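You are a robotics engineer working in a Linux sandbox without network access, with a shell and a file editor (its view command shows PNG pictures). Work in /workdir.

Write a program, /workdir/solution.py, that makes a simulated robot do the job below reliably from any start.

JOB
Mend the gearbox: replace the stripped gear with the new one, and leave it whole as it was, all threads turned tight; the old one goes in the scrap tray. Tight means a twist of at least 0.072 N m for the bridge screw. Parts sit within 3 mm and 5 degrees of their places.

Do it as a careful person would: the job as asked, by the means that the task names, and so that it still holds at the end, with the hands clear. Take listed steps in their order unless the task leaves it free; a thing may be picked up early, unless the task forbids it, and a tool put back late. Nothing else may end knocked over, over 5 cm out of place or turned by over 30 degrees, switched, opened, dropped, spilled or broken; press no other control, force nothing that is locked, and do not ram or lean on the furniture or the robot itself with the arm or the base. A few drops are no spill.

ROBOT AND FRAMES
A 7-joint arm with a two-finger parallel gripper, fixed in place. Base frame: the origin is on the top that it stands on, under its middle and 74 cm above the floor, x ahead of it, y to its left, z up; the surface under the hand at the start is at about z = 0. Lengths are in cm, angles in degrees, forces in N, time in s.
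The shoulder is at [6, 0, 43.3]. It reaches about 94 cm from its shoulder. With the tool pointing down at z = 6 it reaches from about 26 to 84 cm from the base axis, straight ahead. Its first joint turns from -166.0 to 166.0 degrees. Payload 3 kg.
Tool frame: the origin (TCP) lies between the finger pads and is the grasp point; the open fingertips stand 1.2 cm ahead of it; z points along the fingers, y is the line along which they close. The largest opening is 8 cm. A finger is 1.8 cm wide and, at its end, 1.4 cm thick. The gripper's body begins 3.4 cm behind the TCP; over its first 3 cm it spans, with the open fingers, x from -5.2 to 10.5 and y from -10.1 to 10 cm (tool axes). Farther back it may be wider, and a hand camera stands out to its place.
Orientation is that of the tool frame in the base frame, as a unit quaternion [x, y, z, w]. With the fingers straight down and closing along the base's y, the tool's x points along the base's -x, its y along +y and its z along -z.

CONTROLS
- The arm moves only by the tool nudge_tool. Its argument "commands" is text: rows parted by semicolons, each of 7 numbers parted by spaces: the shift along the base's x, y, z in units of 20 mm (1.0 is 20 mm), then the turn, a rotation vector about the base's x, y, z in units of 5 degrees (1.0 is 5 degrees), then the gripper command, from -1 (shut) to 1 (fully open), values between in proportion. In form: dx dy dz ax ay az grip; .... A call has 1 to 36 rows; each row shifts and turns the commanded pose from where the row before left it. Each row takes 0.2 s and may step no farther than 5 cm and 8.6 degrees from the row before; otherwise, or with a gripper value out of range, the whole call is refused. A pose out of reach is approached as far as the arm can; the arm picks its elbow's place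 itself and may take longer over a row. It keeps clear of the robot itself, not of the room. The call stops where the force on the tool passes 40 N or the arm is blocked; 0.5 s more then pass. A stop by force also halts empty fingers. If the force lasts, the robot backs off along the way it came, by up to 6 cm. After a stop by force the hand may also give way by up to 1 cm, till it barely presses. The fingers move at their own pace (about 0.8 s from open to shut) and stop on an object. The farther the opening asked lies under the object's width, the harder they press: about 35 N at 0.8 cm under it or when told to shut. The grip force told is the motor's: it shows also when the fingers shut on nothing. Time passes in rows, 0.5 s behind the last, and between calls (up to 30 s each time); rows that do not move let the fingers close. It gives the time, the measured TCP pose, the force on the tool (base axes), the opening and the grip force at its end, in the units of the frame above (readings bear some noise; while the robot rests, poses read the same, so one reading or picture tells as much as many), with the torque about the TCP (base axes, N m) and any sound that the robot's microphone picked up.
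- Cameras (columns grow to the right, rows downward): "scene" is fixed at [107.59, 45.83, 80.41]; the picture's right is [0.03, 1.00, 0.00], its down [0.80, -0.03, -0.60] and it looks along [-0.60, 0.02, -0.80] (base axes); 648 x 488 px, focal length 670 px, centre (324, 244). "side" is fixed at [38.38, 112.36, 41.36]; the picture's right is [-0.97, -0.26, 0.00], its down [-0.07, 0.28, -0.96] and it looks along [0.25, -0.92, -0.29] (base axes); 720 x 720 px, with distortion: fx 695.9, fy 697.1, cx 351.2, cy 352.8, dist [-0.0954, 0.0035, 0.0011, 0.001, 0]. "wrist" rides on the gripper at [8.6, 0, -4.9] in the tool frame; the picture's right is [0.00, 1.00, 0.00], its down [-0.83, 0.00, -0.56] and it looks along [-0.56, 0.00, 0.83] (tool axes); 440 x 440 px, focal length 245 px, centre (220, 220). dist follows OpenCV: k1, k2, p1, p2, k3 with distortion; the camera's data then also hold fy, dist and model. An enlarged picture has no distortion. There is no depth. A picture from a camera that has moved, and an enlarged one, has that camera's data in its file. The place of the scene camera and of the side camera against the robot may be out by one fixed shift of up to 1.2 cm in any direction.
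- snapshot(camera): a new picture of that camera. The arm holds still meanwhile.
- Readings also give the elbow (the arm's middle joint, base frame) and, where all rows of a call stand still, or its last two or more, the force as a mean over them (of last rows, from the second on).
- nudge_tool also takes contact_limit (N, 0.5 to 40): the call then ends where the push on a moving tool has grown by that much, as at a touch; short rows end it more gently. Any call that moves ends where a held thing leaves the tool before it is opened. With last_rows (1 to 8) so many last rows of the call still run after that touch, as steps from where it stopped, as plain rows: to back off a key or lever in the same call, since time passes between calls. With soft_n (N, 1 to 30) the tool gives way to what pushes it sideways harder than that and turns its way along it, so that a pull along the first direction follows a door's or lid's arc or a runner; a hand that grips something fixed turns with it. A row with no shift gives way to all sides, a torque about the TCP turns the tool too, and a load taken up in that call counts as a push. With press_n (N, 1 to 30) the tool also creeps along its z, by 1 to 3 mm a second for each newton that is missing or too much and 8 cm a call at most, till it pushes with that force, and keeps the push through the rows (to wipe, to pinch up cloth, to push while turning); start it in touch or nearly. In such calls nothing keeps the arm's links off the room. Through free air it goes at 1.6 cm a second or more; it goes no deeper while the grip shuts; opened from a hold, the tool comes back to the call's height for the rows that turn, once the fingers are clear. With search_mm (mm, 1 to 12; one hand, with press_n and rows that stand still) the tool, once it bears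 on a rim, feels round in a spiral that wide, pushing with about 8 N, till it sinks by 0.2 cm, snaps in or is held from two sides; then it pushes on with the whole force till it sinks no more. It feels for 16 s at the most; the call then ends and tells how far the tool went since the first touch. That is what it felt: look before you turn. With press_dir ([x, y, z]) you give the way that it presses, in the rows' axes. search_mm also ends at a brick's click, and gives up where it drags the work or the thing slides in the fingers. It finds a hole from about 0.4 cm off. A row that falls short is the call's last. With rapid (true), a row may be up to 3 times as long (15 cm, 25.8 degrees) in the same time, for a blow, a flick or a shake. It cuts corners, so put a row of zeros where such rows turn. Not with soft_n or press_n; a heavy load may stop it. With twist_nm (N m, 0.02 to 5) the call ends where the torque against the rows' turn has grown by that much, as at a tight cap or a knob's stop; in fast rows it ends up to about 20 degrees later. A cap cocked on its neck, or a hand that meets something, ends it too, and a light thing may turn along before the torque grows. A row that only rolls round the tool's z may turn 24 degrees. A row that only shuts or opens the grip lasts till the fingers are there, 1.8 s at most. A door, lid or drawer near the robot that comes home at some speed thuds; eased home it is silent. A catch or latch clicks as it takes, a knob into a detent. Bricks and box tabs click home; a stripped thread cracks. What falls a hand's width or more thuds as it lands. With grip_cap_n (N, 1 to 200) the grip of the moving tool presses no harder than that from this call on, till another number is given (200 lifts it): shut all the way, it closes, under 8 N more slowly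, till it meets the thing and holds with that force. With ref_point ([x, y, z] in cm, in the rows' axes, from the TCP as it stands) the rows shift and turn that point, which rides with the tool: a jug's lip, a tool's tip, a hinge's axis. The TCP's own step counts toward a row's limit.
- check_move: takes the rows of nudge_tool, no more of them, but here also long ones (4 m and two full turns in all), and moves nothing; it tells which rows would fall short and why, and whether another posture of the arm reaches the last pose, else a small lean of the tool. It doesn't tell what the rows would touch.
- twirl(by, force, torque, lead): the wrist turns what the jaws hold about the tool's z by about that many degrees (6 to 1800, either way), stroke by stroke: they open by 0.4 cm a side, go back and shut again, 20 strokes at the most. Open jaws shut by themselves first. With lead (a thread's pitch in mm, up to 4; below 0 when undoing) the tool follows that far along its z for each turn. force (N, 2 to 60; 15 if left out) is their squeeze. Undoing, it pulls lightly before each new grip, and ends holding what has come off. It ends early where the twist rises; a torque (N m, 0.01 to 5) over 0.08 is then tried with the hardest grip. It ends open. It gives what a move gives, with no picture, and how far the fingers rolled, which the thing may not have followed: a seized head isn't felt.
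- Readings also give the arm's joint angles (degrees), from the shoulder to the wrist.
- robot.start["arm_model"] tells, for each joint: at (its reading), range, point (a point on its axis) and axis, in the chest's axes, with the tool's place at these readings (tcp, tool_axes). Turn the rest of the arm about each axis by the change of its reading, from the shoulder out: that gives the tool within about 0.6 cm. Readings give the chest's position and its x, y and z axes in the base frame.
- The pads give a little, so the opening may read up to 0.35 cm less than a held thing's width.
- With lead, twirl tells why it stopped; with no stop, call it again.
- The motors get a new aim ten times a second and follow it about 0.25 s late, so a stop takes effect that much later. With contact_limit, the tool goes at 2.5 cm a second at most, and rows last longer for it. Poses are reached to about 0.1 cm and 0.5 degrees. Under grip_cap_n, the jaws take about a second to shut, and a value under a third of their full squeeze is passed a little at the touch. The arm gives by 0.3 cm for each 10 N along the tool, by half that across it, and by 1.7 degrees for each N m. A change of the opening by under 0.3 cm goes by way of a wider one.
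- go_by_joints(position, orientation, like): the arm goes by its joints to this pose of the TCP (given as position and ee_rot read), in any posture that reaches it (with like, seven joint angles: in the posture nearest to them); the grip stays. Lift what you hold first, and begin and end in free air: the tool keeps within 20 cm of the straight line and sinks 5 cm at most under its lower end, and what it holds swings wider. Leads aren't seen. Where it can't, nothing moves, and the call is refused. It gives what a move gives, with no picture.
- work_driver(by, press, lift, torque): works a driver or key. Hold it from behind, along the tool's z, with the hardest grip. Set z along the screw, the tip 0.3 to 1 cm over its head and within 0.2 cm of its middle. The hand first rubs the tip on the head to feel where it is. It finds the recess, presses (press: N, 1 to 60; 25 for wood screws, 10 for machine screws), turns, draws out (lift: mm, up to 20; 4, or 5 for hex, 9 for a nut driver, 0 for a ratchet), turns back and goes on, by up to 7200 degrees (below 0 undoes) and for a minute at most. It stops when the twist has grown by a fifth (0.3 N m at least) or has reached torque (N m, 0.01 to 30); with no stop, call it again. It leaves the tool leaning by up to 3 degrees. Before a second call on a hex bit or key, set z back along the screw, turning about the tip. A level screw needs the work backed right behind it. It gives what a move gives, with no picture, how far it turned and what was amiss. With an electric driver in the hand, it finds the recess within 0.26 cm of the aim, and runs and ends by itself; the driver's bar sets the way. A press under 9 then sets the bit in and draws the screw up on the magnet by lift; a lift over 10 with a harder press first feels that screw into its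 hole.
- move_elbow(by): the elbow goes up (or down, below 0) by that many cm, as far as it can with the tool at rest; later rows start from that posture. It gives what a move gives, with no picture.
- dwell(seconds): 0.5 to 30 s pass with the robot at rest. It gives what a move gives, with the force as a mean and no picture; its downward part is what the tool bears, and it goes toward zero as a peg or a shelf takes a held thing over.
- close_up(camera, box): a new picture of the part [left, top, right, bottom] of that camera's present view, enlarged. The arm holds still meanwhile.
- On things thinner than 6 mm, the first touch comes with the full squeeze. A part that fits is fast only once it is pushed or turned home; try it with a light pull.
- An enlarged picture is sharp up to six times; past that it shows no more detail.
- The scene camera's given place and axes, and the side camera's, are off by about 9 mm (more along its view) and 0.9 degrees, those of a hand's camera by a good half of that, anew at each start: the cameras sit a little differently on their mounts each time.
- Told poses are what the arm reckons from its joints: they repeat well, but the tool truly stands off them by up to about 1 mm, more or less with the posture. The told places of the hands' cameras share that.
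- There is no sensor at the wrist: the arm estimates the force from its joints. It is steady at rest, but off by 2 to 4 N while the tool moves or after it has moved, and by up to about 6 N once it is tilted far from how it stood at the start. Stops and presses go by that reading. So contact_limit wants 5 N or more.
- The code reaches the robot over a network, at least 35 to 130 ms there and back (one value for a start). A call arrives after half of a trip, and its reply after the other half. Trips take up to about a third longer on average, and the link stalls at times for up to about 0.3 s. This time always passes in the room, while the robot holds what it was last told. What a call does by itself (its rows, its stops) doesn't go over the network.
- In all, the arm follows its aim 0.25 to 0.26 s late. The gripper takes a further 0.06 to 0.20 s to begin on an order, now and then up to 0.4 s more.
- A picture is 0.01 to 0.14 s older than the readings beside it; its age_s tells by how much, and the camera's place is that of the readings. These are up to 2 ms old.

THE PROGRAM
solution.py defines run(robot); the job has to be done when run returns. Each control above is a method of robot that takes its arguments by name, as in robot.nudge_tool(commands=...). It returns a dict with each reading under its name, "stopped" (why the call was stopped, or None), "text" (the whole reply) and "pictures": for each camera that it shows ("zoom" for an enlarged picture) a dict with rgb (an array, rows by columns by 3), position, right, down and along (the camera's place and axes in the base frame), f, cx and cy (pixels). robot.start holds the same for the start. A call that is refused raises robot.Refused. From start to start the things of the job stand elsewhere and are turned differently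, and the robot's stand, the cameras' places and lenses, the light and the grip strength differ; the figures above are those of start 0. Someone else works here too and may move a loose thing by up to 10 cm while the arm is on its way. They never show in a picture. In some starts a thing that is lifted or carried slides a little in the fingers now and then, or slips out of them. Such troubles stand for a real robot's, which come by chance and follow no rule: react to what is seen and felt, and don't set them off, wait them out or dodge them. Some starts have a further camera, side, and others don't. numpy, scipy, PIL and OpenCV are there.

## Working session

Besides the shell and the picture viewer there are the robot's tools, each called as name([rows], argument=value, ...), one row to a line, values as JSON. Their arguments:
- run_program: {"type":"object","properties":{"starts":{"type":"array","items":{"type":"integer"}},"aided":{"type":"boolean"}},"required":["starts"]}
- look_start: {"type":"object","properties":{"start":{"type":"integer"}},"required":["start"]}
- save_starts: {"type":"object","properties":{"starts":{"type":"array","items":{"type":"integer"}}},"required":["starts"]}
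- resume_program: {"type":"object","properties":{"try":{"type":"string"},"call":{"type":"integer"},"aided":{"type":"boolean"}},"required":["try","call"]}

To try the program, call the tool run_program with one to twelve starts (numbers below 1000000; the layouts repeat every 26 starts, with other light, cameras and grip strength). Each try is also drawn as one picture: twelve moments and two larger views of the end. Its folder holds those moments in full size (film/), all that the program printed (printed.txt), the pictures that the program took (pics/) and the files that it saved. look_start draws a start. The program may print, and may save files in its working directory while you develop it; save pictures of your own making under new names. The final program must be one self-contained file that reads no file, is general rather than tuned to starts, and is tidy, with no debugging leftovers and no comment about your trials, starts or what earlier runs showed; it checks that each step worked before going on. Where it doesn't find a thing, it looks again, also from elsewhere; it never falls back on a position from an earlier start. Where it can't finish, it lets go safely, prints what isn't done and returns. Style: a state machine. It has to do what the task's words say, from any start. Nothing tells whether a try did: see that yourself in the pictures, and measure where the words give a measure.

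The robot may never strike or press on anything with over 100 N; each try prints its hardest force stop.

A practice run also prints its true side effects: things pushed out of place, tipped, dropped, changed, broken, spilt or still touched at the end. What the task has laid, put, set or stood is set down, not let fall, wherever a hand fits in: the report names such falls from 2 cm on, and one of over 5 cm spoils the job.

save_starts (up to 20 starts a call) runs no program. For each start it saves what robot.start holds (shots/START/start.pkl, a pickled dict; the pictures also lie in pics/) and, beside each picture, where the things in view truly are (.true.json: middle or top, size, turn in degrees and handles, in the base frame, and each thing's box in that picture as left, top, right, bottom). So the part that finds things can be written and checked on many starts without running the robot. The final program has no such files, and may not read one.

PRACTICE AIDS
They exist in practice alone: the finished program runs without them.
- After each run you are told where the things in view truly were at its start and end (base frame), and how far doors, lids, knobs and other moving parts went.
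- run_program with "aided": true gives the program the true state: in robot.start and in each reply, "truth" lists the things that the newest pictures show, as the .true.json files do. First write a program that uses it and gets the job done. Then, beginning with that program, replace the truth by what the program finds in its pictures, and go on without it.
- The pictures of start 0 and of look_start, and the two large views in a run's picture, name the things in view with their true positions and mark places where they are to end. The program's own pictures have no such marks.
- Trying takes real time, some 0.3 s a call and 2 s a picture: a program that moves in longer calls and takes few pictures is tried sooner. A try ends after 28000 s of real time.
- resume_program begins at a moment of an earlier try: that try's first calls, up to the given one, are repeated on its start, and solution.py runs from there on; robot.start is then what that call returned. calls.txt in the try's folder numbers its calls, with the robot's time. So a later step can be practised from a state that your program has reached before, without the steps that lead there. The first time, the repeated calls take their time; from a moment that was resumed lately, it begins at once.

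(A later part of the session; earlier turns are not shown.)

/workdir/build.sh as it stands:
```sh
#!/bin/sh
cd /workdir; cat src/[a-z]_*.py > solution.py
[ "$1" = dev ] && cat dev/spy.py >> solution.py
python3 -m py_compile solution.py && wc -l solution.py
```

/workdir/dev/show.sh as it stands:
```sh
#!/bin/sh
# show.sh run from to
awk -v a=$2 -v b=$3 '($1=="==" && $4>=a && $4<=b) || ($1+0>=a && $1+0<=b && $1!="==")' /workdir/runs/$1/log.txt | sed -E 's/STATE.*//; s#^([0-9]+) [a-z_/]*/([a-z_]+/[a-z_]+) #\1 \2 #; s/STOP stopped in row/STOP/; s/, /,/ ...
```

View /workdir/runs/068_start230/film.png

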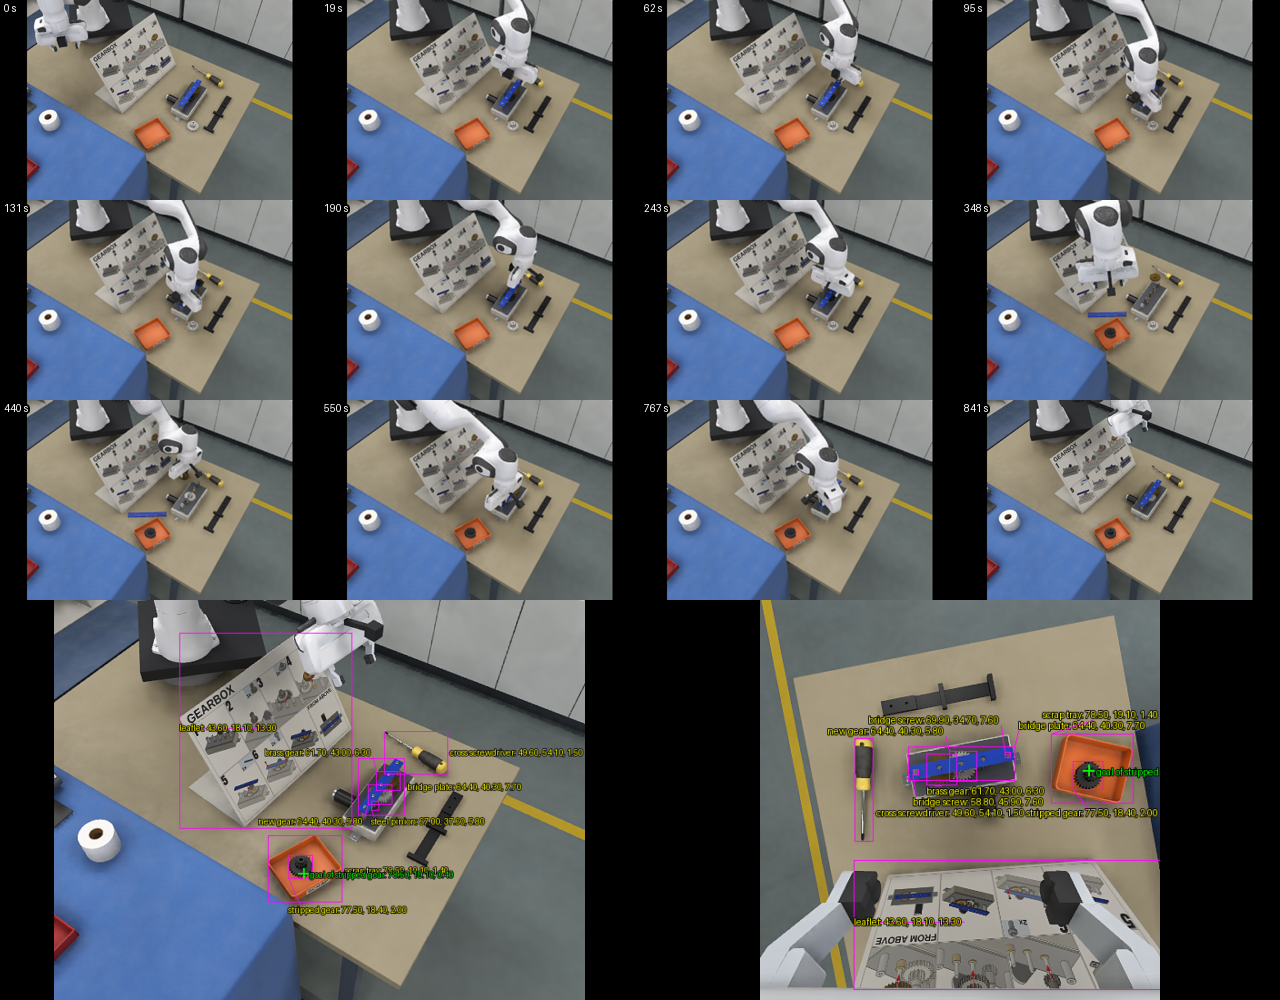

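```bash
cd /workdir; cp -r src src_v5; python3 dev/summ.py 068; for s in 130 131 132 133 134 135 136 137 138 139 140 141; do echo "-- $s"; cat runs/045_start$s/printed.txt | head -8; grep -n "^== " runs/045_start$s/log.txt | cut -c1-50 | tr '\n' ';' | cut -c1-400; echo; done
```

```text
068_start224 elbow 46 187:lower STOP; 209:lower STOP40; 213:lower STOP
068_start225 elbow 43 28:lower STOP; 189:lower STOP; 214:lower STOP
068_start226 elbow 43 157:lower STOP; 184:lower STOP; 209:lower STOP
068_start227 elbow 47 144:lower STOP; 146:lower STOP; 165:lower STOP; 167:lower STOP; 198:lower STOP; 223:lower STOP
068_start228 elbow 50 191:lower STOP; 216:lower STOP
068_start229 elbow 44 29:pinch STOP40; 108:lower STOP; 189:lower STOP; 215:lower STOP
068_start230 elbow 40 199:lower STOP; 233:lower STOP
068_start231 elbow 44 186:lower STOP; 212:lower STOP
068_start232 elbow 39 161:lower STOP; 162:insert STOP; 189:lower STOP; 222:lower STOP
068_start233 elbow 50 24:lower STOP; 183:lower STOP; 208:lower STOP
068_start234 elbow 40 144:lower STOP; 162:lower STOP; 163:insert STOP; 164:lower STOP; 166:lower STOP; 185:lower STOP; 186:insert STOP; 196:lower STOP; 222:lower STOP
068_start235 elbow 41 185:lower STOP; 210:lower STOP
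-- 130
in hand [-0.04 -0.08  0.01] 0.0 -0.1
INJECT bridge 1 of 11 call 85
remove_bridge: the bridge has slipped out
cands [[-6.3, 14.7], [-23.5, 10.5], [14.2, 10.5], [17.0, 4.0]] true [([-7.7, 2.9, 4.3], 77), ([15.8, -1.1, 0.8], 180)]
cands [[16.0, -1.2], [17.0, 4.5], [-16.2, 15.0], [-17.8, 2.3]] true [([-7.7, 2.9, 4.3], 77), ([15.8, -1.1, 0.8], 180)]
cands [[-23.5, 10.5], [-6.3, 14.7], [1.5, 13.5], [16.5, 4.7]] true [([-7.7, 2.9, 4.3], 77), ([15.8, -1.1, 0.8], 180)]
screw 47.0 77 None
screw 110.0 180 ([-0.08, 0.04, 0.0], 0, 180)
1:== find_gearbox call 0 t 0 STATE {'g': None, 'mo;16:== loosen_screws call 14 t 20.9 STATE {'g': ([5;78:== remove_bridge call 75 t 245.6 STATE {'g': ([;91:== remove_bridge call 87 t 268.6 STATE {'g': ([;98:== remove_brass_gear call 93 t 280.6 STATE {'g';

-- 131
in hand [-0.06 -0.04  0.  ] 0.0 -0.0
INJECT bridge 3 of 12 call 82
remove_bridge: the bridge has slipped out
cands [[22.2, -4.5], [2.2, 9.0], [8.0, 13.7], [-20.5, 10.2]] true [([2.3, 9.5, 0.4], 77), ([15.8, 13.8, 0.8], 180)]
cands [[22.8, -4.2], [2.3, 9.2], [20.7, 2.8], [0.2, 13.5]] true [([2.3, 9.5, 0.4], 77), ([15.8, 13.8, 0.8], 180)]
cands [[16.5, 13.2], [2.3, 9.2], [-21.0, 10.5], [16.5, 15.0]] true [([2.3, 9.5, 0.4], 77), ([15.8, 13.8, 0.8], 180)]
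screw -51.0 77 ([0.08, -0.04, -0.1], -136, 77)
screw 45.0 180 ([0.44, 1.04, -0.5], -32, 77)
1:== find_gearbox call 0 t 0 STATE {'g': None, 'mo;15:== loosen_screws call 13 t 19.8 STATE {'g': ([6;75:== remove_bridge call 72 t 239.1 STATE {'g': ([;88:== remove_bridge call 84 t 262.4 STATE {'g': ([;95:== remove_brass_gear call 90 t 274.1 STATE {'g';

-- 132
in hand [-0.    0.04 -0.04] 0.1 -0.0
INJECT bridge 3 of 13 call 85
remove_bridge: the bridge has slipped out
remove_bridge: the way is blocked
remove_bridge: the way is blocked
remove_bridge: the way is blocked
remove_bridge: the way is blocked
remove_bridge: the way is blocked
1:== find_gearbox call 0 t 0 STATE {'g': None, 'mo;16:== loosen_screws call 14 t 21.8 STATE {'g': ([5;78:== remove_bridge call 75 t 245.7 STATE {'g': ([;91:== remove_bridge call 87 t 268.9 STATE {'g': ([;110:== remove_bridge call 105 t 301.6 STATE {'g': ;129:== remove_bridge call 123 t 337.6 STATE {'g': ;149:== remove_bridge call 142 t 373.6 STATE {'g': ;170:== remove_bridge call 162 t 409.9 STATE

-- 133
in hand [ 0.2   0.06 -0.04] 0.1 0.2
INJECT bridge 3 of 12 call 86
remove_bridge: the bridge has slipped out
remove_bridge: the fingers have missed the bridge
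remove_bridge: the fingers have missed the bridge
remove_bridge: the fingers have missed the bridge
remove_bridge: the fingers have missed the bridge
remove_bridge: the fingers have missed the bridge
1:== find_gearbox call 0 t 0 STATE {'g': None, 'mo;17:== loosen_screws call 15 t 22.8 STATE {'g': ([4;79:== remove_bridge call 76 t 246.3 STATE {'g': ([;92:== remove_bridge call 88 t 269.0 STATE {'g': ([;114:== remove_bridge call 109 t 306.6 STATE {'g': ;136:== remove_bridge call 130 t 344.1 STATE {'g': ;157:== remove_bridge call 150 t 381.0 STATE {'g': ;178:== remove_bridge call 170 t 417.8 STATE

-- 134
in hand [-0.04  0.08 -0.02] 0.2 0.1
INJECT bridge 1 of 12 call 87
remove_bridge: the bridge has slipped out
in hand [ 0.06 -0.06  0.06] 0.2 -0.0
cands [[-31.7, -10.0], [25.2, 1.0], [-9.5, 11.0], [24.2, 8.0]] true [([-24.6, 4.2, 0.8], 0), ([-10.0, 10.0, 0.8], 0)]
cands [[25.7, 1.5], [24.2, 8.5], [-21.7, -10.5], [-31.5, -9.7]] true [([-24.6, 4.2, 0.8], 0), ([-10.0, 10.0, 0.8], 0)]
cands [[-9.5, 10.2], [-25.0, 3.0], [25.0, 1.3], [24.0, 8.2]] true [([-24.6, 4.2, 0.8], 0), ([-10.0, 10.0, 0.8], 0)]
t 337.9 calls 129
1:== find_gearbox call 0 t 0 STATE {'g': None, 'mo;18:== loosen_screws call 16 t 22.5 STATE {'g': ([5;80:== remove_bridge call 77 t 247.0 STATE {'g': ([;93:== remove_bridge call 89 t 269.2 STATE {'g': ([;125:== remove_brass_gear call 120 t 326.2 STATE {';

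-- 135
in hand [ 0.25 -0.01  0.03] 0.0 0.1
INJECT bridge 2 of 11 call 83
remove_bridge: the bridge has slipped out
in hand [ 0.19 -0.07 -0.6 ] 12.1 -1.5
remove_bridge: the bridge has slipped out
cands [[11.3, 12.3], [24.8, -4.0], [-31.5, -18.3], [26.2, 3.0]] true [([1.2, 5.6, 0.4], 77), ([11.3, 12.2, 0.8], 180)]
cands [[-28.0, -19.5], [-24.0, -21.0], [-25.8, -20.2], [11.5, 12.3]] true [([1.2, 5.6, 0.4], 77), ([11.3, 12.2, 0.8], 180)]
cands [[11.3, 12.3], [-12.3, 5.0], [24.8, -3.7], [26.2, 3.0]] true [([1.2, 5.6, 0.4], 77), ([11.3, 12.2, 0.8], 180)]
1:== find_gearbox call 0 t 0 STATE {'g': None, 'mo;15:== loosen_screws call 13 t 19.4 STATE {'g': ([4;76:== remove_bridge call 73 t 239.7 STATE {'g': ([;89:== remove_bridge call 85 t 262.8 STATE {'g': ([;113:== remove_bridge call 108 t 308.3 STATE {'g': ;121:== remove_brass_gear call 115 t 322.6 STATE {';

-- 136
in hand [-0.03 -0.01 -0.03] 0.3 0.0
INJECT bridge 1 of 13 call 86
remove_bridge: the bridge has slipped out
remove_bridge: the fingers have missed the bridge
remove_bridge: the fingers have missed the bridge
remove_bridge: the fingers have missed the bridge
remove_bridge: the fingers have missed the bridge
remove_bridge: the fingers have missed the bridge
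1:== find_gearbox call 0 t 0 STATE {'g': None, 'mo;16:== loosen_screws call 14 t 22.1 STATE {'g': ([5;79:== remove_bridge call 76 t 247.5 STATE {'g': ([;92:== remove_bridge call 88 t 270.4 STATE {'g': ([;113:== remove_bridge call 108 t 307.8 STATE {'g': ;135:== remove_bridge call 129 t 350.1 STATE {'g': ;157:== remove_bridge call 150 t 392.7 STATE {'g': ;179:== remove_bridge call 171 t 434.9 STATE

-- 137
in hand [0.   0.04 0.02] 0.1 -0.0
INJECT bridge 5 of 12 call 82
remove_bridge: the bridge has slipped out
cands [[-22.5, 1.3], [-28.0, -12.5], [22.5, 5.0], [19.7, 11.7]] true [([-21.9, 2.2, 0.8], 27), ([-8.2, 9.4, 0.9], 72)]
cands [[-22.3, 1.5], [22.7, 5.2], [19.7, 11.7], [-27.8, -12.5]] true [([-21.9, 2.2, 0.8], 27), ([-8.2, 9.4, 0.9], 72)]
cands [[-22.5, 1.3], [22.2, 5.5], [-9.5, -17.0], [19.5, 11.7]] true [([-21.9, 2.2, 0.8], 27), ([-8.2, 9.4, 0.9], 72)]
screw 176.0 72 ([-1.12, 0.4, -0.6], 80, 77)
t 287.9 calls 103
1:== find_gearbox call 0 t 0 STATE {'g': None, 'mo;16:== loosen_screws call 14 t 20.0 STATE {'g': ([5;74:== remove_bridge call 71 t 232.9 STATE {'g': ([;88:== remove_bridge call 84 t 256.8 STATE {'g': ([;96:== remove_brass_gear call 91 t 268.2 STATE {'g';

-- 138
in hand [ 0.27  0.05 -0.05] 0.1 0.0
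INJECT bridge 2 of 12 call 81
remove_bridge: the bridge has slipped out
cands [[-30.2, 3.0], [24.7, -7.7], [-18.2, 5.3], [-23.2, -4.0]] true [([-2.0, 10.2, 0.8], 176), ([14.6, 16.3, 0.8], 180)]
cands [[0.5, 9.5], [24.5, -0.5], [-29.7, 3.0], [8.2, 14.2]] true [([-2.0, 10.2, 0.8], 176), ([14.6, 16.3, 0.8], 180)]
cands [[-3.0, 10.0], [24.5, -7.5], [24.2, -1.0], [-9.5, -17.0]] true [([-2.0, 10.2, 0.8], 176), ([14.6, 16.3, 0.8], 180)]
screw 58.0 176 ([0.12, 0.08, 0.0], 0, 180)
screw 69.0 180 ([0.08, 1.28, -0.5], -8, 77)
1:== find_gearbox call 0 t 0 STATE {'g': None, 'mo;16:== loosen_screws call 14 t 19.5 STATE {'g': ([6;74:== remove_bridge call 71 t 234.3 STATE {'g': ([;87:== remove_bridge call 83 t 256.9 STATE {'g': ([;94:== remove_brass_gear call 89 t 268.6 STATE {'g';

-- 139
in hand [ 0.03  0.02 -0.06] 0.0 0.1
INJECT bridge 1 of 15 call 85
remove_bridge: the bridge has slipped out
remove_bridge: the fingers have missed the bridge
remove_bridge: the fingers have missed the bridge
remove_bridge: the fingers have missed the bridge
remove_bridge: the fingers have missed the bridge
remove_bridge: the fingers have missed the bridge
1:== find_gearbox call 0 t 0 STATE {'g': None, 'mo;15:== loosen_screws call 13 t 20.6 STATE {'g': ([6;78:== remove_bridge call 75 t 249.5 STATE {'g': ([;91:== remove_bridge call 87 t 272.3 STATE {'g': ([;112:== remove_bridge call 107 t 309.9 STATE {'g': ;133:== remove_bridge call 127 t 351.4 STATE {'g': ;154:== remove_bridge call 147 t 394.2 STATE {'g': ;176:== remove_bridge call 168 t 433.0 STATE

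-- 140
in hand [-0.02 -0.04 -0.01] 0.2 -0.0
INJECT bridge 0 of 12 call 87
remove_bridge: the bridge has slipped out
remove_bridge: a screw still holds the bridge
in hand [ 0.06  0.   -0.03] 0.4 -0.1
remove_bridge: the bridge does not lie on the table
in hand [ 0.09 -0.04 -0.53] 0.3 0.0
remove_bridge: the bridge does not lie on the table
1:== find_gearbox call 0 t 0 STATE {'g': None, 'mo;16:== loosen_screws call 14 t 19.9 STATE {'g': ([5;79:== remove_bridge call 76 t 244.3 STATE {'g': ([;93:== remove_bridge call 89 t 266.6 STATE {'g': ([;115:== loosen_screws call 110 t 303.2 STATE {'g': ;133:== remove_bridge call 127 t 344.9 STATE {'g': ;165:== remove_bridge call 158 t 403.4 STATE {'g': ;197:== remove_bridge call 189 t 464.0 STATE

-- 141
in hand [ 0.    0.01 -0.02] 0.1 -0.0
INJECT bridge 6 of 12 call 83
remove_bridge: the bridge has slipped out
cands [[22.0, 4.2], [24.5, 11.0], [-22.5, 13.0], [-9.2, -17.0]] true [([-0.2, 5.4, 0.8], 180), ([17.4, 14.4, 0.8], 0)]
cands [[17.8, 15.5], [12.2, 13.0], [-17.2, 19.7], [22.5, 4.8]] true [([-0.2, 5.4, 0.8], 180), ([17.4, 14.4, 0.8], 0)]
cands [[18.2, 14.0], [21.8, 4.5], [24.2, 10.7], [-9.5, -17.2]] true [([-0.2, 5.4, 0.8], 180), ([17.4, 14.4, 0.8], 0)]
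screw -25.0 180 ([0.04, 0.0, 0.0], 0, 180)
t 291.6 calls 103
1:== find_gearbox call 0 t 0 STATE {'g': None, 'mo;16:== loosen_screws call 14 t 20.4 STATE {'g': ([6;75:== remove_bridge call 72 t 234.9 STATE {'g': ([;89:== remove_bridge call 85 t 259.3 STATE {'g': ([;96:== remove_brass_gear call 91 t 270.4 STATE {'g';
```

```bash
cd /workdir; for d in runs/*/; do f=$d/printed.txt; [ -f $f ] || continue; if grep -q "^== find_gearbox call 0" $d/log.txt 2>/dev/null && ! grep -q INJECT $f && grep -q "^== loosen_screws" $d/log.txt; then echo "$(basename $d): $(grep -v -E '^in hand|^t |^cands|^screw ' $f | cut -c1-70 | tr '\n' '|' | cut -c1-260)"; fi; done | grep -E "^0(3|4|6)" | grep -v -E ": The gearbox is mended.\|$" | head -50
```

```text
032_start0: fit_brass_gear: the fingers have missed the brass gear|The gearbox is mended.|
032_start3: fit_brass_gear: the brass gear stays 0.9 cm above its seat|fit_brass_gear: the brass gear is not in sight|fit_brass_gear: the brass gear is not in sight|fit_brass_gear: the brass gear is not in sight|Not done: fit brass gear and what follows it.|
035_start11: scrap_old_gear: the stripped gear does not lie in the tray|scrap_old_gear: the fingers have missed the stripped gear|scrap_old_gear: the fingers have missed the stripped gear|scrap_old_gear: the fingers have missed the stripped gear|scrap_old_gear: the fingers
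035_start19: scrap_old_gear: the stripped gear does not lie in the tray|scrap_old_gear: the fingers have missed the stripped gear|scrap_old_gear: the fingers have missed the stripped gear|scrap_old_gear: the fingers have missed the stripped gear|scrap_old_gear: the fingers
035_start2: scrap_old_gear: the stripped gear does not lie in the tray|scrap_old_gear: the fingers have missed the stripped gear|scrap_old_gear: the fingers have missed the stripped gear|scrap_old_gear: the fingers have missed the stripped gear|scrap_old_gear: the fingers
035_start3: scrap_old_gear: the stripped gear does not lie in the tray|scrap_old_gear: the fingers have missed the stripped gear|scrap_old_gear: the fingers have missed the stripped gear|scrap_old_gear: the fingers have missed the stripped gear|scrap_old_gear: the fingers
036_start2: remove_brass_gear: the brass gear has slipped out|scrap_old_gear: the stripped gear has slipped out|The gearbox is mended.|
039_start16: remove_brass_gear: the brass gear has slipped out|remove_brass_gear: the brass gear does not lie on the table|The gearbox is mended.|
039_start22: remove_bridge: the bridge has slipped out|fit_bridge: the bridge has slipped out|fit_bridge: the bridge is no longer where it was seen|fit_bridge: the bridge is no longer where it was seen|fit_bridge: the bridge is no longer where it was seen|fit_bridge: the b
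039_start7: fit_new_gear: the fingers have missed the new gear|The gearbox is mended.|
042_start116: loosen_screws: the fingers have missed a screw|remove_bridge: the bridge has slipped out|remove_brass_gear: the fingers have missed the brass gear|remove_brass_gear: the fingers have missed the brass gear|remove_brass_gear: the fingers have missed the brass ge
042_start121: loosen_screws: the fingers have missed a screw|loosen_screws: the fingers have missed a screw|The gearbox is mended.|
049_start212: fit_brass_gear: the fingers have missed the brass gear|The gearbox is mended.|
049_start219: fit_new_gear: the fingers have missed the new gear|fit_new_gear: the way is blocked|fit_new_gear: the way is blocked|fit_new_gear: the way is blocked|fit_new_gear: the way is blocked|fit_new_gear: the way is blocked|Not done: fitting the new gear, fitting the 
049_start223: fit_brass_gear: the fingers have missed the brass gear|The gearbox is mended.|
068_start230: fit_brass_gear: the fingers have missed the brass gear|The gearbox is mended.|
```

```bash
cd /workdir; for r in 039_start22 042_start116; do echo "#### $r"; cat runs/$r/printed.txt | cut -c1-120; grep "^== " runs/$r/log.txt | cut -c1-40 | tr '\n' ';'; echo; done; dev/show.sh 039_start22 76 110 260
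```

```text
#### 039_start22
remove_bridge: the bridge has slipped out
fit_bridge: the bridge has slipped out
fit_bridge: the bridge is no longer where it was seen
fit_bridge: the bridge is no longer where it was seen
fit_bridge: the bridge is no longer where it was seen
fit_bridge: the bridge is no longer where it was seen
Not done: fitting the bridge, tightening the screws
t 480.3 calls 204
== find_gearbox call 0 t 0 STATE {'g': N;== loosen_screws call 16 t 22.2 STATE {';== remove_bridge call 75 t 243.0 STATE {;== remove_bridge call 86 t 264.4 STATE {;== remove_brass_gear call 89 t 268.3 STA;== scrap_old_gear call 102 t 293.7 STATE;== fit_new_gear call 119 t 322.8 STATE {;== fit_brass_gear call 133 t 347.3 STATE;== fit_bridge call 148 t 379.2 STATE {'g;== fit_bridge call 162 t 408.3 STATE {'g;== fit_bridge call 172 t 426.9 STATE {'g;== fit_bridge call 183 t 446.1 STATE {'g;== fit_bridge call 194 t 463.5 STATE {'g;
#### 042_start116
loosen_screws: the fingers have missed a screw
remove_bridge: the bridge has slipped out
remove_brass_gear: the fingers have missed the brass gear
remove_brass_gear: the fingers have missed the brass gear
remove_brass_gear: the fingers have missed the brass gear
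remove_brass_gear: the fingers have missed the brass gear
remove_brass_gear: the fingers have missed the brass gear
Not done: scrapping the stripped gear, fitting the new gear, fitting the bridge, tightening the screws
t 410.9 calls 151
== find_gearbox call 0 t 0 STATE {'g': N;== loosen_screws call 14 t 20.9 STATE {';== loosen_screws call 28 t 61.3 STATE {';== remove_bridge call 92 t 292.8 STATE {;== remove_bridge call 103 t 314.4 STATE ;== remove_brass_gear call 106 t 319.3 ST;== remove_brass_gear call 114 t 334.3 ST;== remove_brass_gear call 123 t 353.4 ST;== remove_brass_gear call 133 t 373.0 ST;== remove_brass_gear call 142 t 392.1 ST;
76 survey/overlook t245 p[7.97,0.02,33.95] h46 e65 j-24,35 o8.0 F[-1,-2,-1]
77 overlook/swing t247 p[1.88,10.24,36.06] h35 e74 j-5,6 o8.0 F[-3,1,-2]
78 overlook/look close_up
79 travel/swing t250 p[0.02,0.05,25.99] h-45 e63 j-1,39 o8.0 F[-2,0,0]
80 pick/travel t252 p[-0.03,-0.04,10.72] h-45 e55 j-2,55 o3.99 F[-2,-1,0]
81 pick/lower t255 p[-0.01,-0.04,8.71] h-45 e53 j-2,58 o3.99 F[-2,-2,-2]
82 pick/grasp t257 p[-0.01,-0.04,8.72] h-45 e53 j-2,58 o2.35 F[-3,-2,-2] |bridge [0.0,0.0,7.7] y135 t0
83 fetch/pick t258 p[-0.06,-0.07,9.82] h-45 e54 j-2,56 o2.35 F[-2,-1,-2] |bridge [-0.1,-0.0,8.8] y135 t0 in[-0.01,0.04,1.02] |screw0 [-7.9,0.1,8.7] y128 t0 |screw1 [7.9,-0.1,8.7] y-158 t0
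84 bring/travel t260 p[-7.82,7.36,10.65] h-1 e59 j-9,48 o0.0 F[-3,-2,-2] STOP 9: the held thing left the tool; the commanded pose is  |bridge [-0.2,14.0,0.3] y103 t180 in[-10.23,-0.51,10.24] |screw0 [-10.9,13.0,0.4] y136 t77
85 free_hand/release t263 p[-7.65,7.27,10.66] h-1 e59 j-9,48 o3.59 F[-1,-2,0]
86 free_hand t264 p[-7.58,7.3,12.96] h-1 e60 j-9,45 o4.41 F[-3,-3,1]
== remove_bridge call 86 t 264.4 
87 survey/overlook t266 p[-7.58,7.33,34.02] h-1 e69 j-12,24 o8.0 F[-5,-1,1]
88 overlook/swing t268 p[1.89,10.21,36.0] h35 e74 j-6,7 o8.0 F[-2,2,-1]
89 overlook/look close_up
== remove_brass_gear call 89 t 268.3 
90 overlook/look close_up
91 travel/swing t271 p[3.82,-0.03,25.95] h-45 e63 j-0,38 o8.0 F[-3,0,-1]
92 pick/travel t273 p[3.78,0.02,9.54] h-44 e55 j-1,55 o3.78 F[-3,0,2]
93 pick/lower t276 p[3.76,0.05,7.5] h-44 e53 j-1,58 o3.78 F[-2,-2,1]
94 pick/grasp t278 p[3.76,0.0,7.52] h-44 e53 j-1,58 o2.16 F[-3,0,0] |brass [3.8,0.0,6.3] y135 t0
95 fetch/pick t280 p[3.76,0.07,10.7] h-45 e55 j-2,54 o2.16 F[-4,-2,-3] |brass [3.8,0.1,9.5] y135 t0 in[-0.0,0.03,1.2]
96 bring/travel t283 p[14.49,7.24,4.31] h-50 e56 j-1,52 o2.16 F[-3,-1,-1] |brass [14.5,7.3,2.9] y125 t0 in[-0.05,0.04,1.41]
97 set_down/lower t286 p[14.51,7.2,2.37] h-50 e55 j-1,55 o2.16 F[-4,-2,3] |brass [14.5,7.2,1.0] y125 t0 in[0.05,0.0,1.37]
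98 set_down/release t288 p[14.52,7.24,2.37] h-50 e55 j-1,55 o3.36 F[-5,-2,-1] |brass [14.5,7.3,1.0] y124 t0 in[0.06,0.09,1.37]
99 survey/overlook t291 p[14.45,7.26,34.04] h-50 e71 j-4,18 o8.0 F[-3,-1,-2]
100 overlook/swing t294 p[1.91,10.24,35.98] h35 e74 j-7,7 o8.0 F[-3,1,1]
101 overlook/look close_up
102 spot/look close_up
== scrap_old_gear call 102 t 293.7 
103 overlook/look close_up
104 travel/swing t297 p[-0.04,0.01,25.97] h-45 e63 j-1,39 o8.0 F[-1,-1,-2]
105 pick/travel t299 p[0.06,-0.02,9.75] h-45 e54 j-2,56 o3.07 F[-3,-1,-1]
106 pick/lower t301 p[0.04,-0.07,7.76] h-45 e53 j-2,58 o3.07 F[-3,-1,1]
107 pick/grasp t303 p[0.04,-0.04,7.76] h-45 e53 j-2,58 o1.51 F[-4,-2,0] |stripped [0.0,0.2,5.8] y135 t0
108 fetch/pick t306 p[0.06,-0.07,12.06] h-45 e56 j-1,53 o1.51 F[-2,0,-1] |stripped [0.0,0.2,10.1] y135 t0 in[0.05,0.28,1.96]
109 bring/travel t309 p[-24.74,6.08,13.96] h-6 e54 j-6,57 o1.51 F[-3,-1,-2] |stripped [-25.0,6.2,11.9] y179 t0 in[0.09,0.29,2.06]
110 travel/settle t310 p[-24.83,6.02,13.95] h-6 e54 j-6,57 o1.51 F[-2,-2,0] |stripped [-25.1,6.2,11.9] y180 t0 in[0.09,0.27,2.05]
```

```bash
cd /workdir; dev/show.sh 042_start116 82 125 260
```

```text
82 unscrew/pinch t258 p[7.95,0.02,9.54] h138 e51 j28,64 o0.78 F[4,4,-1] |screw1 [7.8,-0.1,7.9] y88 t0
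83 loosen_screws/unscrew t261 p[7.9,-0.06,9.57] h58 e54 j-11,56 o0.78 F[4,6,0] |screw1 [7.8,-0.1,8.0] y8 t0
84 unscrew/pinch t267 p[7.9,-0.01,9.53] h138 e51 j27,63 o0.78 F[1,4,0]
85 loosen_screws/unscrew t270 p[7.88,-0.03,9.58] h58 e54 j-11,56 o0.78 F[4,4,-1] |screw1 [7.8,-0.1,8.1] y-74 t0
86 unscrew/pinch t276 p[7.94,-0.02,9.65] h138 e52 j27,63 o0.78 F[1,4,0] |screw1 [7.8,-0.1,8.1] y-75 t0
87 loosen_screws/unscrew t279 p[7.92,-0.03,9.69] h58 e54 j-11,56 o0.78 F[4,4,0] |screw1 [7.9,0.0,8.1] y-154 t0
88 unscrew/pinch t285 p[7.97,0.02,9.68] h138 e52 j27,63 o0.78 F[1,3,-1] |screw1 [7.9,0.0,8.1] y-152 t1
89 loosen_screws/unscrew t288 p[7.92,-0.06,9.78] h59 e54 j-12,56 o0.78 F[6,3,-1] |screw1 [7.9,0.0,8.2] y129 t1
90 loosen_screws/unscrew t290 p[7.99,-0.04,10.12] h58 e54 j-12,56 o0.78 F[0,0,0] |screw1 [8.0,0.1,8.6] y128 t1
91 loosen_screws/unscrew t291 p[8.0,-0.02,9.88] h58 e54 j-12,56 o0.78 F[1,1,1] |screw1 [8.0,0.1,8.4] y128 t1
92 unscrew/let_go_of_screw t293 p[7.99,-0.03,10.91] h58 e55 j-12,55 o1.78 F[1,1,0] |screw1 [7.8,-0.1,8.1] y129 t0
== remove_bridge call 92 t 292.8 
93 survey/overlook t295 p[7.99,0.02,34.09] h58 e65 j-14,34 o7.96 F[0,1,-1]
94 overlook/swing t298 p[-0.41,10.45,36.0] h47 e74 j-5,5 o7.96 F[0,1,0]
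95 overlook/look close_up
96 travel/swing t301 p[-0.0,0.01,25.92] h-46 e64 j-1,37 o7.96 F[1,2,-1]
97 pick/travel t303 p[0.03,0.03,10.82] h-45 e56 j-2,53 o3.96 F[1,0,-1]
98 pick/lower t305 p[0.04,-0.0,8.8] h-45 e55 j-2,55 o3.96 F[0,2,0]
99 pick/grasp t308 p[0.04,-0.0,8.81] h-45 e55 j-2,55 o2.33 F[0,2,0]
100 fetch/pick t309 p[0.03,0.04,9.83] h-45 e55 j-2,54 o2.37 F[-1,3,-4] |bridge [0.1,0.0,8.7] y135 t4 in[-0.05,-0.01,1.13] |screw0 [-7.8,-0.0,9.3] y132 t4
101 bring/travel t310 p[5.19,3.26,10.72] h-43 e58 j-2,48 o0.0 F[-3,2,0] STOP 5: the held thing left the tool; the commanded pose is  |bridge [2.3,5.1,5.9] y92 t17 in[2.81,2.04,4.79] |screw1 [2.8,15.9,0.8] y137 t52 |screw1b [7.8,-0.1,8.1] y122 t0
102 free_hand/release t313 p[4.85,3.21,10.72] h-43 e58 j-2,48 o3.59 F[-1,2,-1] |screw1 [3.4,20.8,0.4] y130 t77
103 free_hand t314 p[4.84,3.2,12.97] h-43 e59 j-2,46 o4.4 F[0,2,-2]
== remove_bridge call 103 t 314.4 
104 survey/overlook t316 p[4.86,3.17,33.97] h-43 e68 j-3,26 o7.99 F[0,2,-1]
105 overlook/swing t319 p[-0.44,10.41,36.04] h47 e74 j-7,5 o7.99 F[0,0,1]
106 overlook/look close_up
== remove_brass_gear call 106 t 319.3 
107 overlook/look close_up
108 travel/swing t322 p[3.83,0.01,25.94] h-45 e63 j-1,37 o7.99 F[0,2,1]
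109 pick/travel t325 p[3.73,-0.07,9.6] h-45 e55 j-2,55 o3.74 F[-1,1,0]
110 travel/settle t325 p[3.85,-0.02,9.46] h-45 e55 j-2,55 o3.74 F[0,2,0]
111 pick/lower t328 p[3.72,-0.22,8.39] h-45 e54 j-2,56 o3.74 F[-2,-4,15] STOP 9: the force on the tool changed by as much as was aske |bridge [2.2,5.1,5.9] y93 t16
112 pick/grasp t330 p[3.8,-0.02,8.68] h-45 e54 j-2,56 o0.78 F[0,1,3] |steel [-3.8,-0.1,5.8] y-149 t0 |brass [3.8,-0.0,6.3] y153 t0 |bridge [2.0,4.8,5.9] y96 t15 |stripped [0.1,0.1,5.8] y99 t0
113 pick/grasp t332 p[3.8,-0.02,8.68] h-45 e54 j-2,56 o3.77 F[0,1,-1]
114 free_hand t334 p[3.76,0.1,12.87] h-45 e57 j-3,50 o4.59 F[0,2,-2]
== remove_brass_gear call 114 t 334.3 
115 survey/overlook t336 p[3.82,0.09,33.87] h-45 e66 j-3,32 o7.99 F[-1,3,-1]
116 overlook/swing t339 p[-0.4,10.4,35.99] h47 e74 j-6,5 o7.99 F[0,0,0]
117 overlook/look close_up
118 travel/swing t342 p[3.84,0.01,25.99] h-46 e64 j-2,37 o7.99 F[1,0,-1]
119 pick/travel t344 p[3.78,-0.0,9.5] h-45 e55 j-2,55 o3.74 F[1,1,-1]
120 pick/lower t347 p[3.76,-0.21,8.38] h-45 e54 j-2,57 o3.74 F[0,2,1] STOP 8: the force on the tool changed by as much as was aske |brass [3.7,-0.1,6.3] y152 t1
121 pick/grasp t349 p[3.78,-0.04,8.64] h-45 e54 j-2,56 o0.78 F[1,1,2] |steel [-3.8,-0.1,5.8] y-109 t0 |brass [3.7,-0.1,6.3] y157 t0 |bridge [1.5,4.2,5.9] y101 t15 |stripped [0.1,0.1,5.8] y83 t0
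122 pick/grasp t351 p[3.77,-0.04,8.64] h-45 e54 j-2,56 o3.77 F[1,2,-2]
123 free_hand t353 p[3.81,0.04,12.9] h-45 e57 j-3,51 o4.59 F[0,0,-1]
== remove_brass_gear call 123 t 353.4 
124 survey/overlook t355 p[3.77,0.08,33.96] h-45 e66 j-3,32 o7.99 F[1,2,-2]
125 overlook/swing t358 p[-0.45,10.38,36.01] h47 e74 j-4,5 o7.99 F[1,2,-1]
```

```bash
cd /workdir; ./build.sh dev; cat >> solution.py <<'E'
import os
INJECT={('remove_bridge','fit_bridge')[int(os.getcwd().split('start')[-1].split('_')[0])%2]:(0.15,0.95)}
ATTEMPTS=4
E
```

```text
1499 solution.py
```

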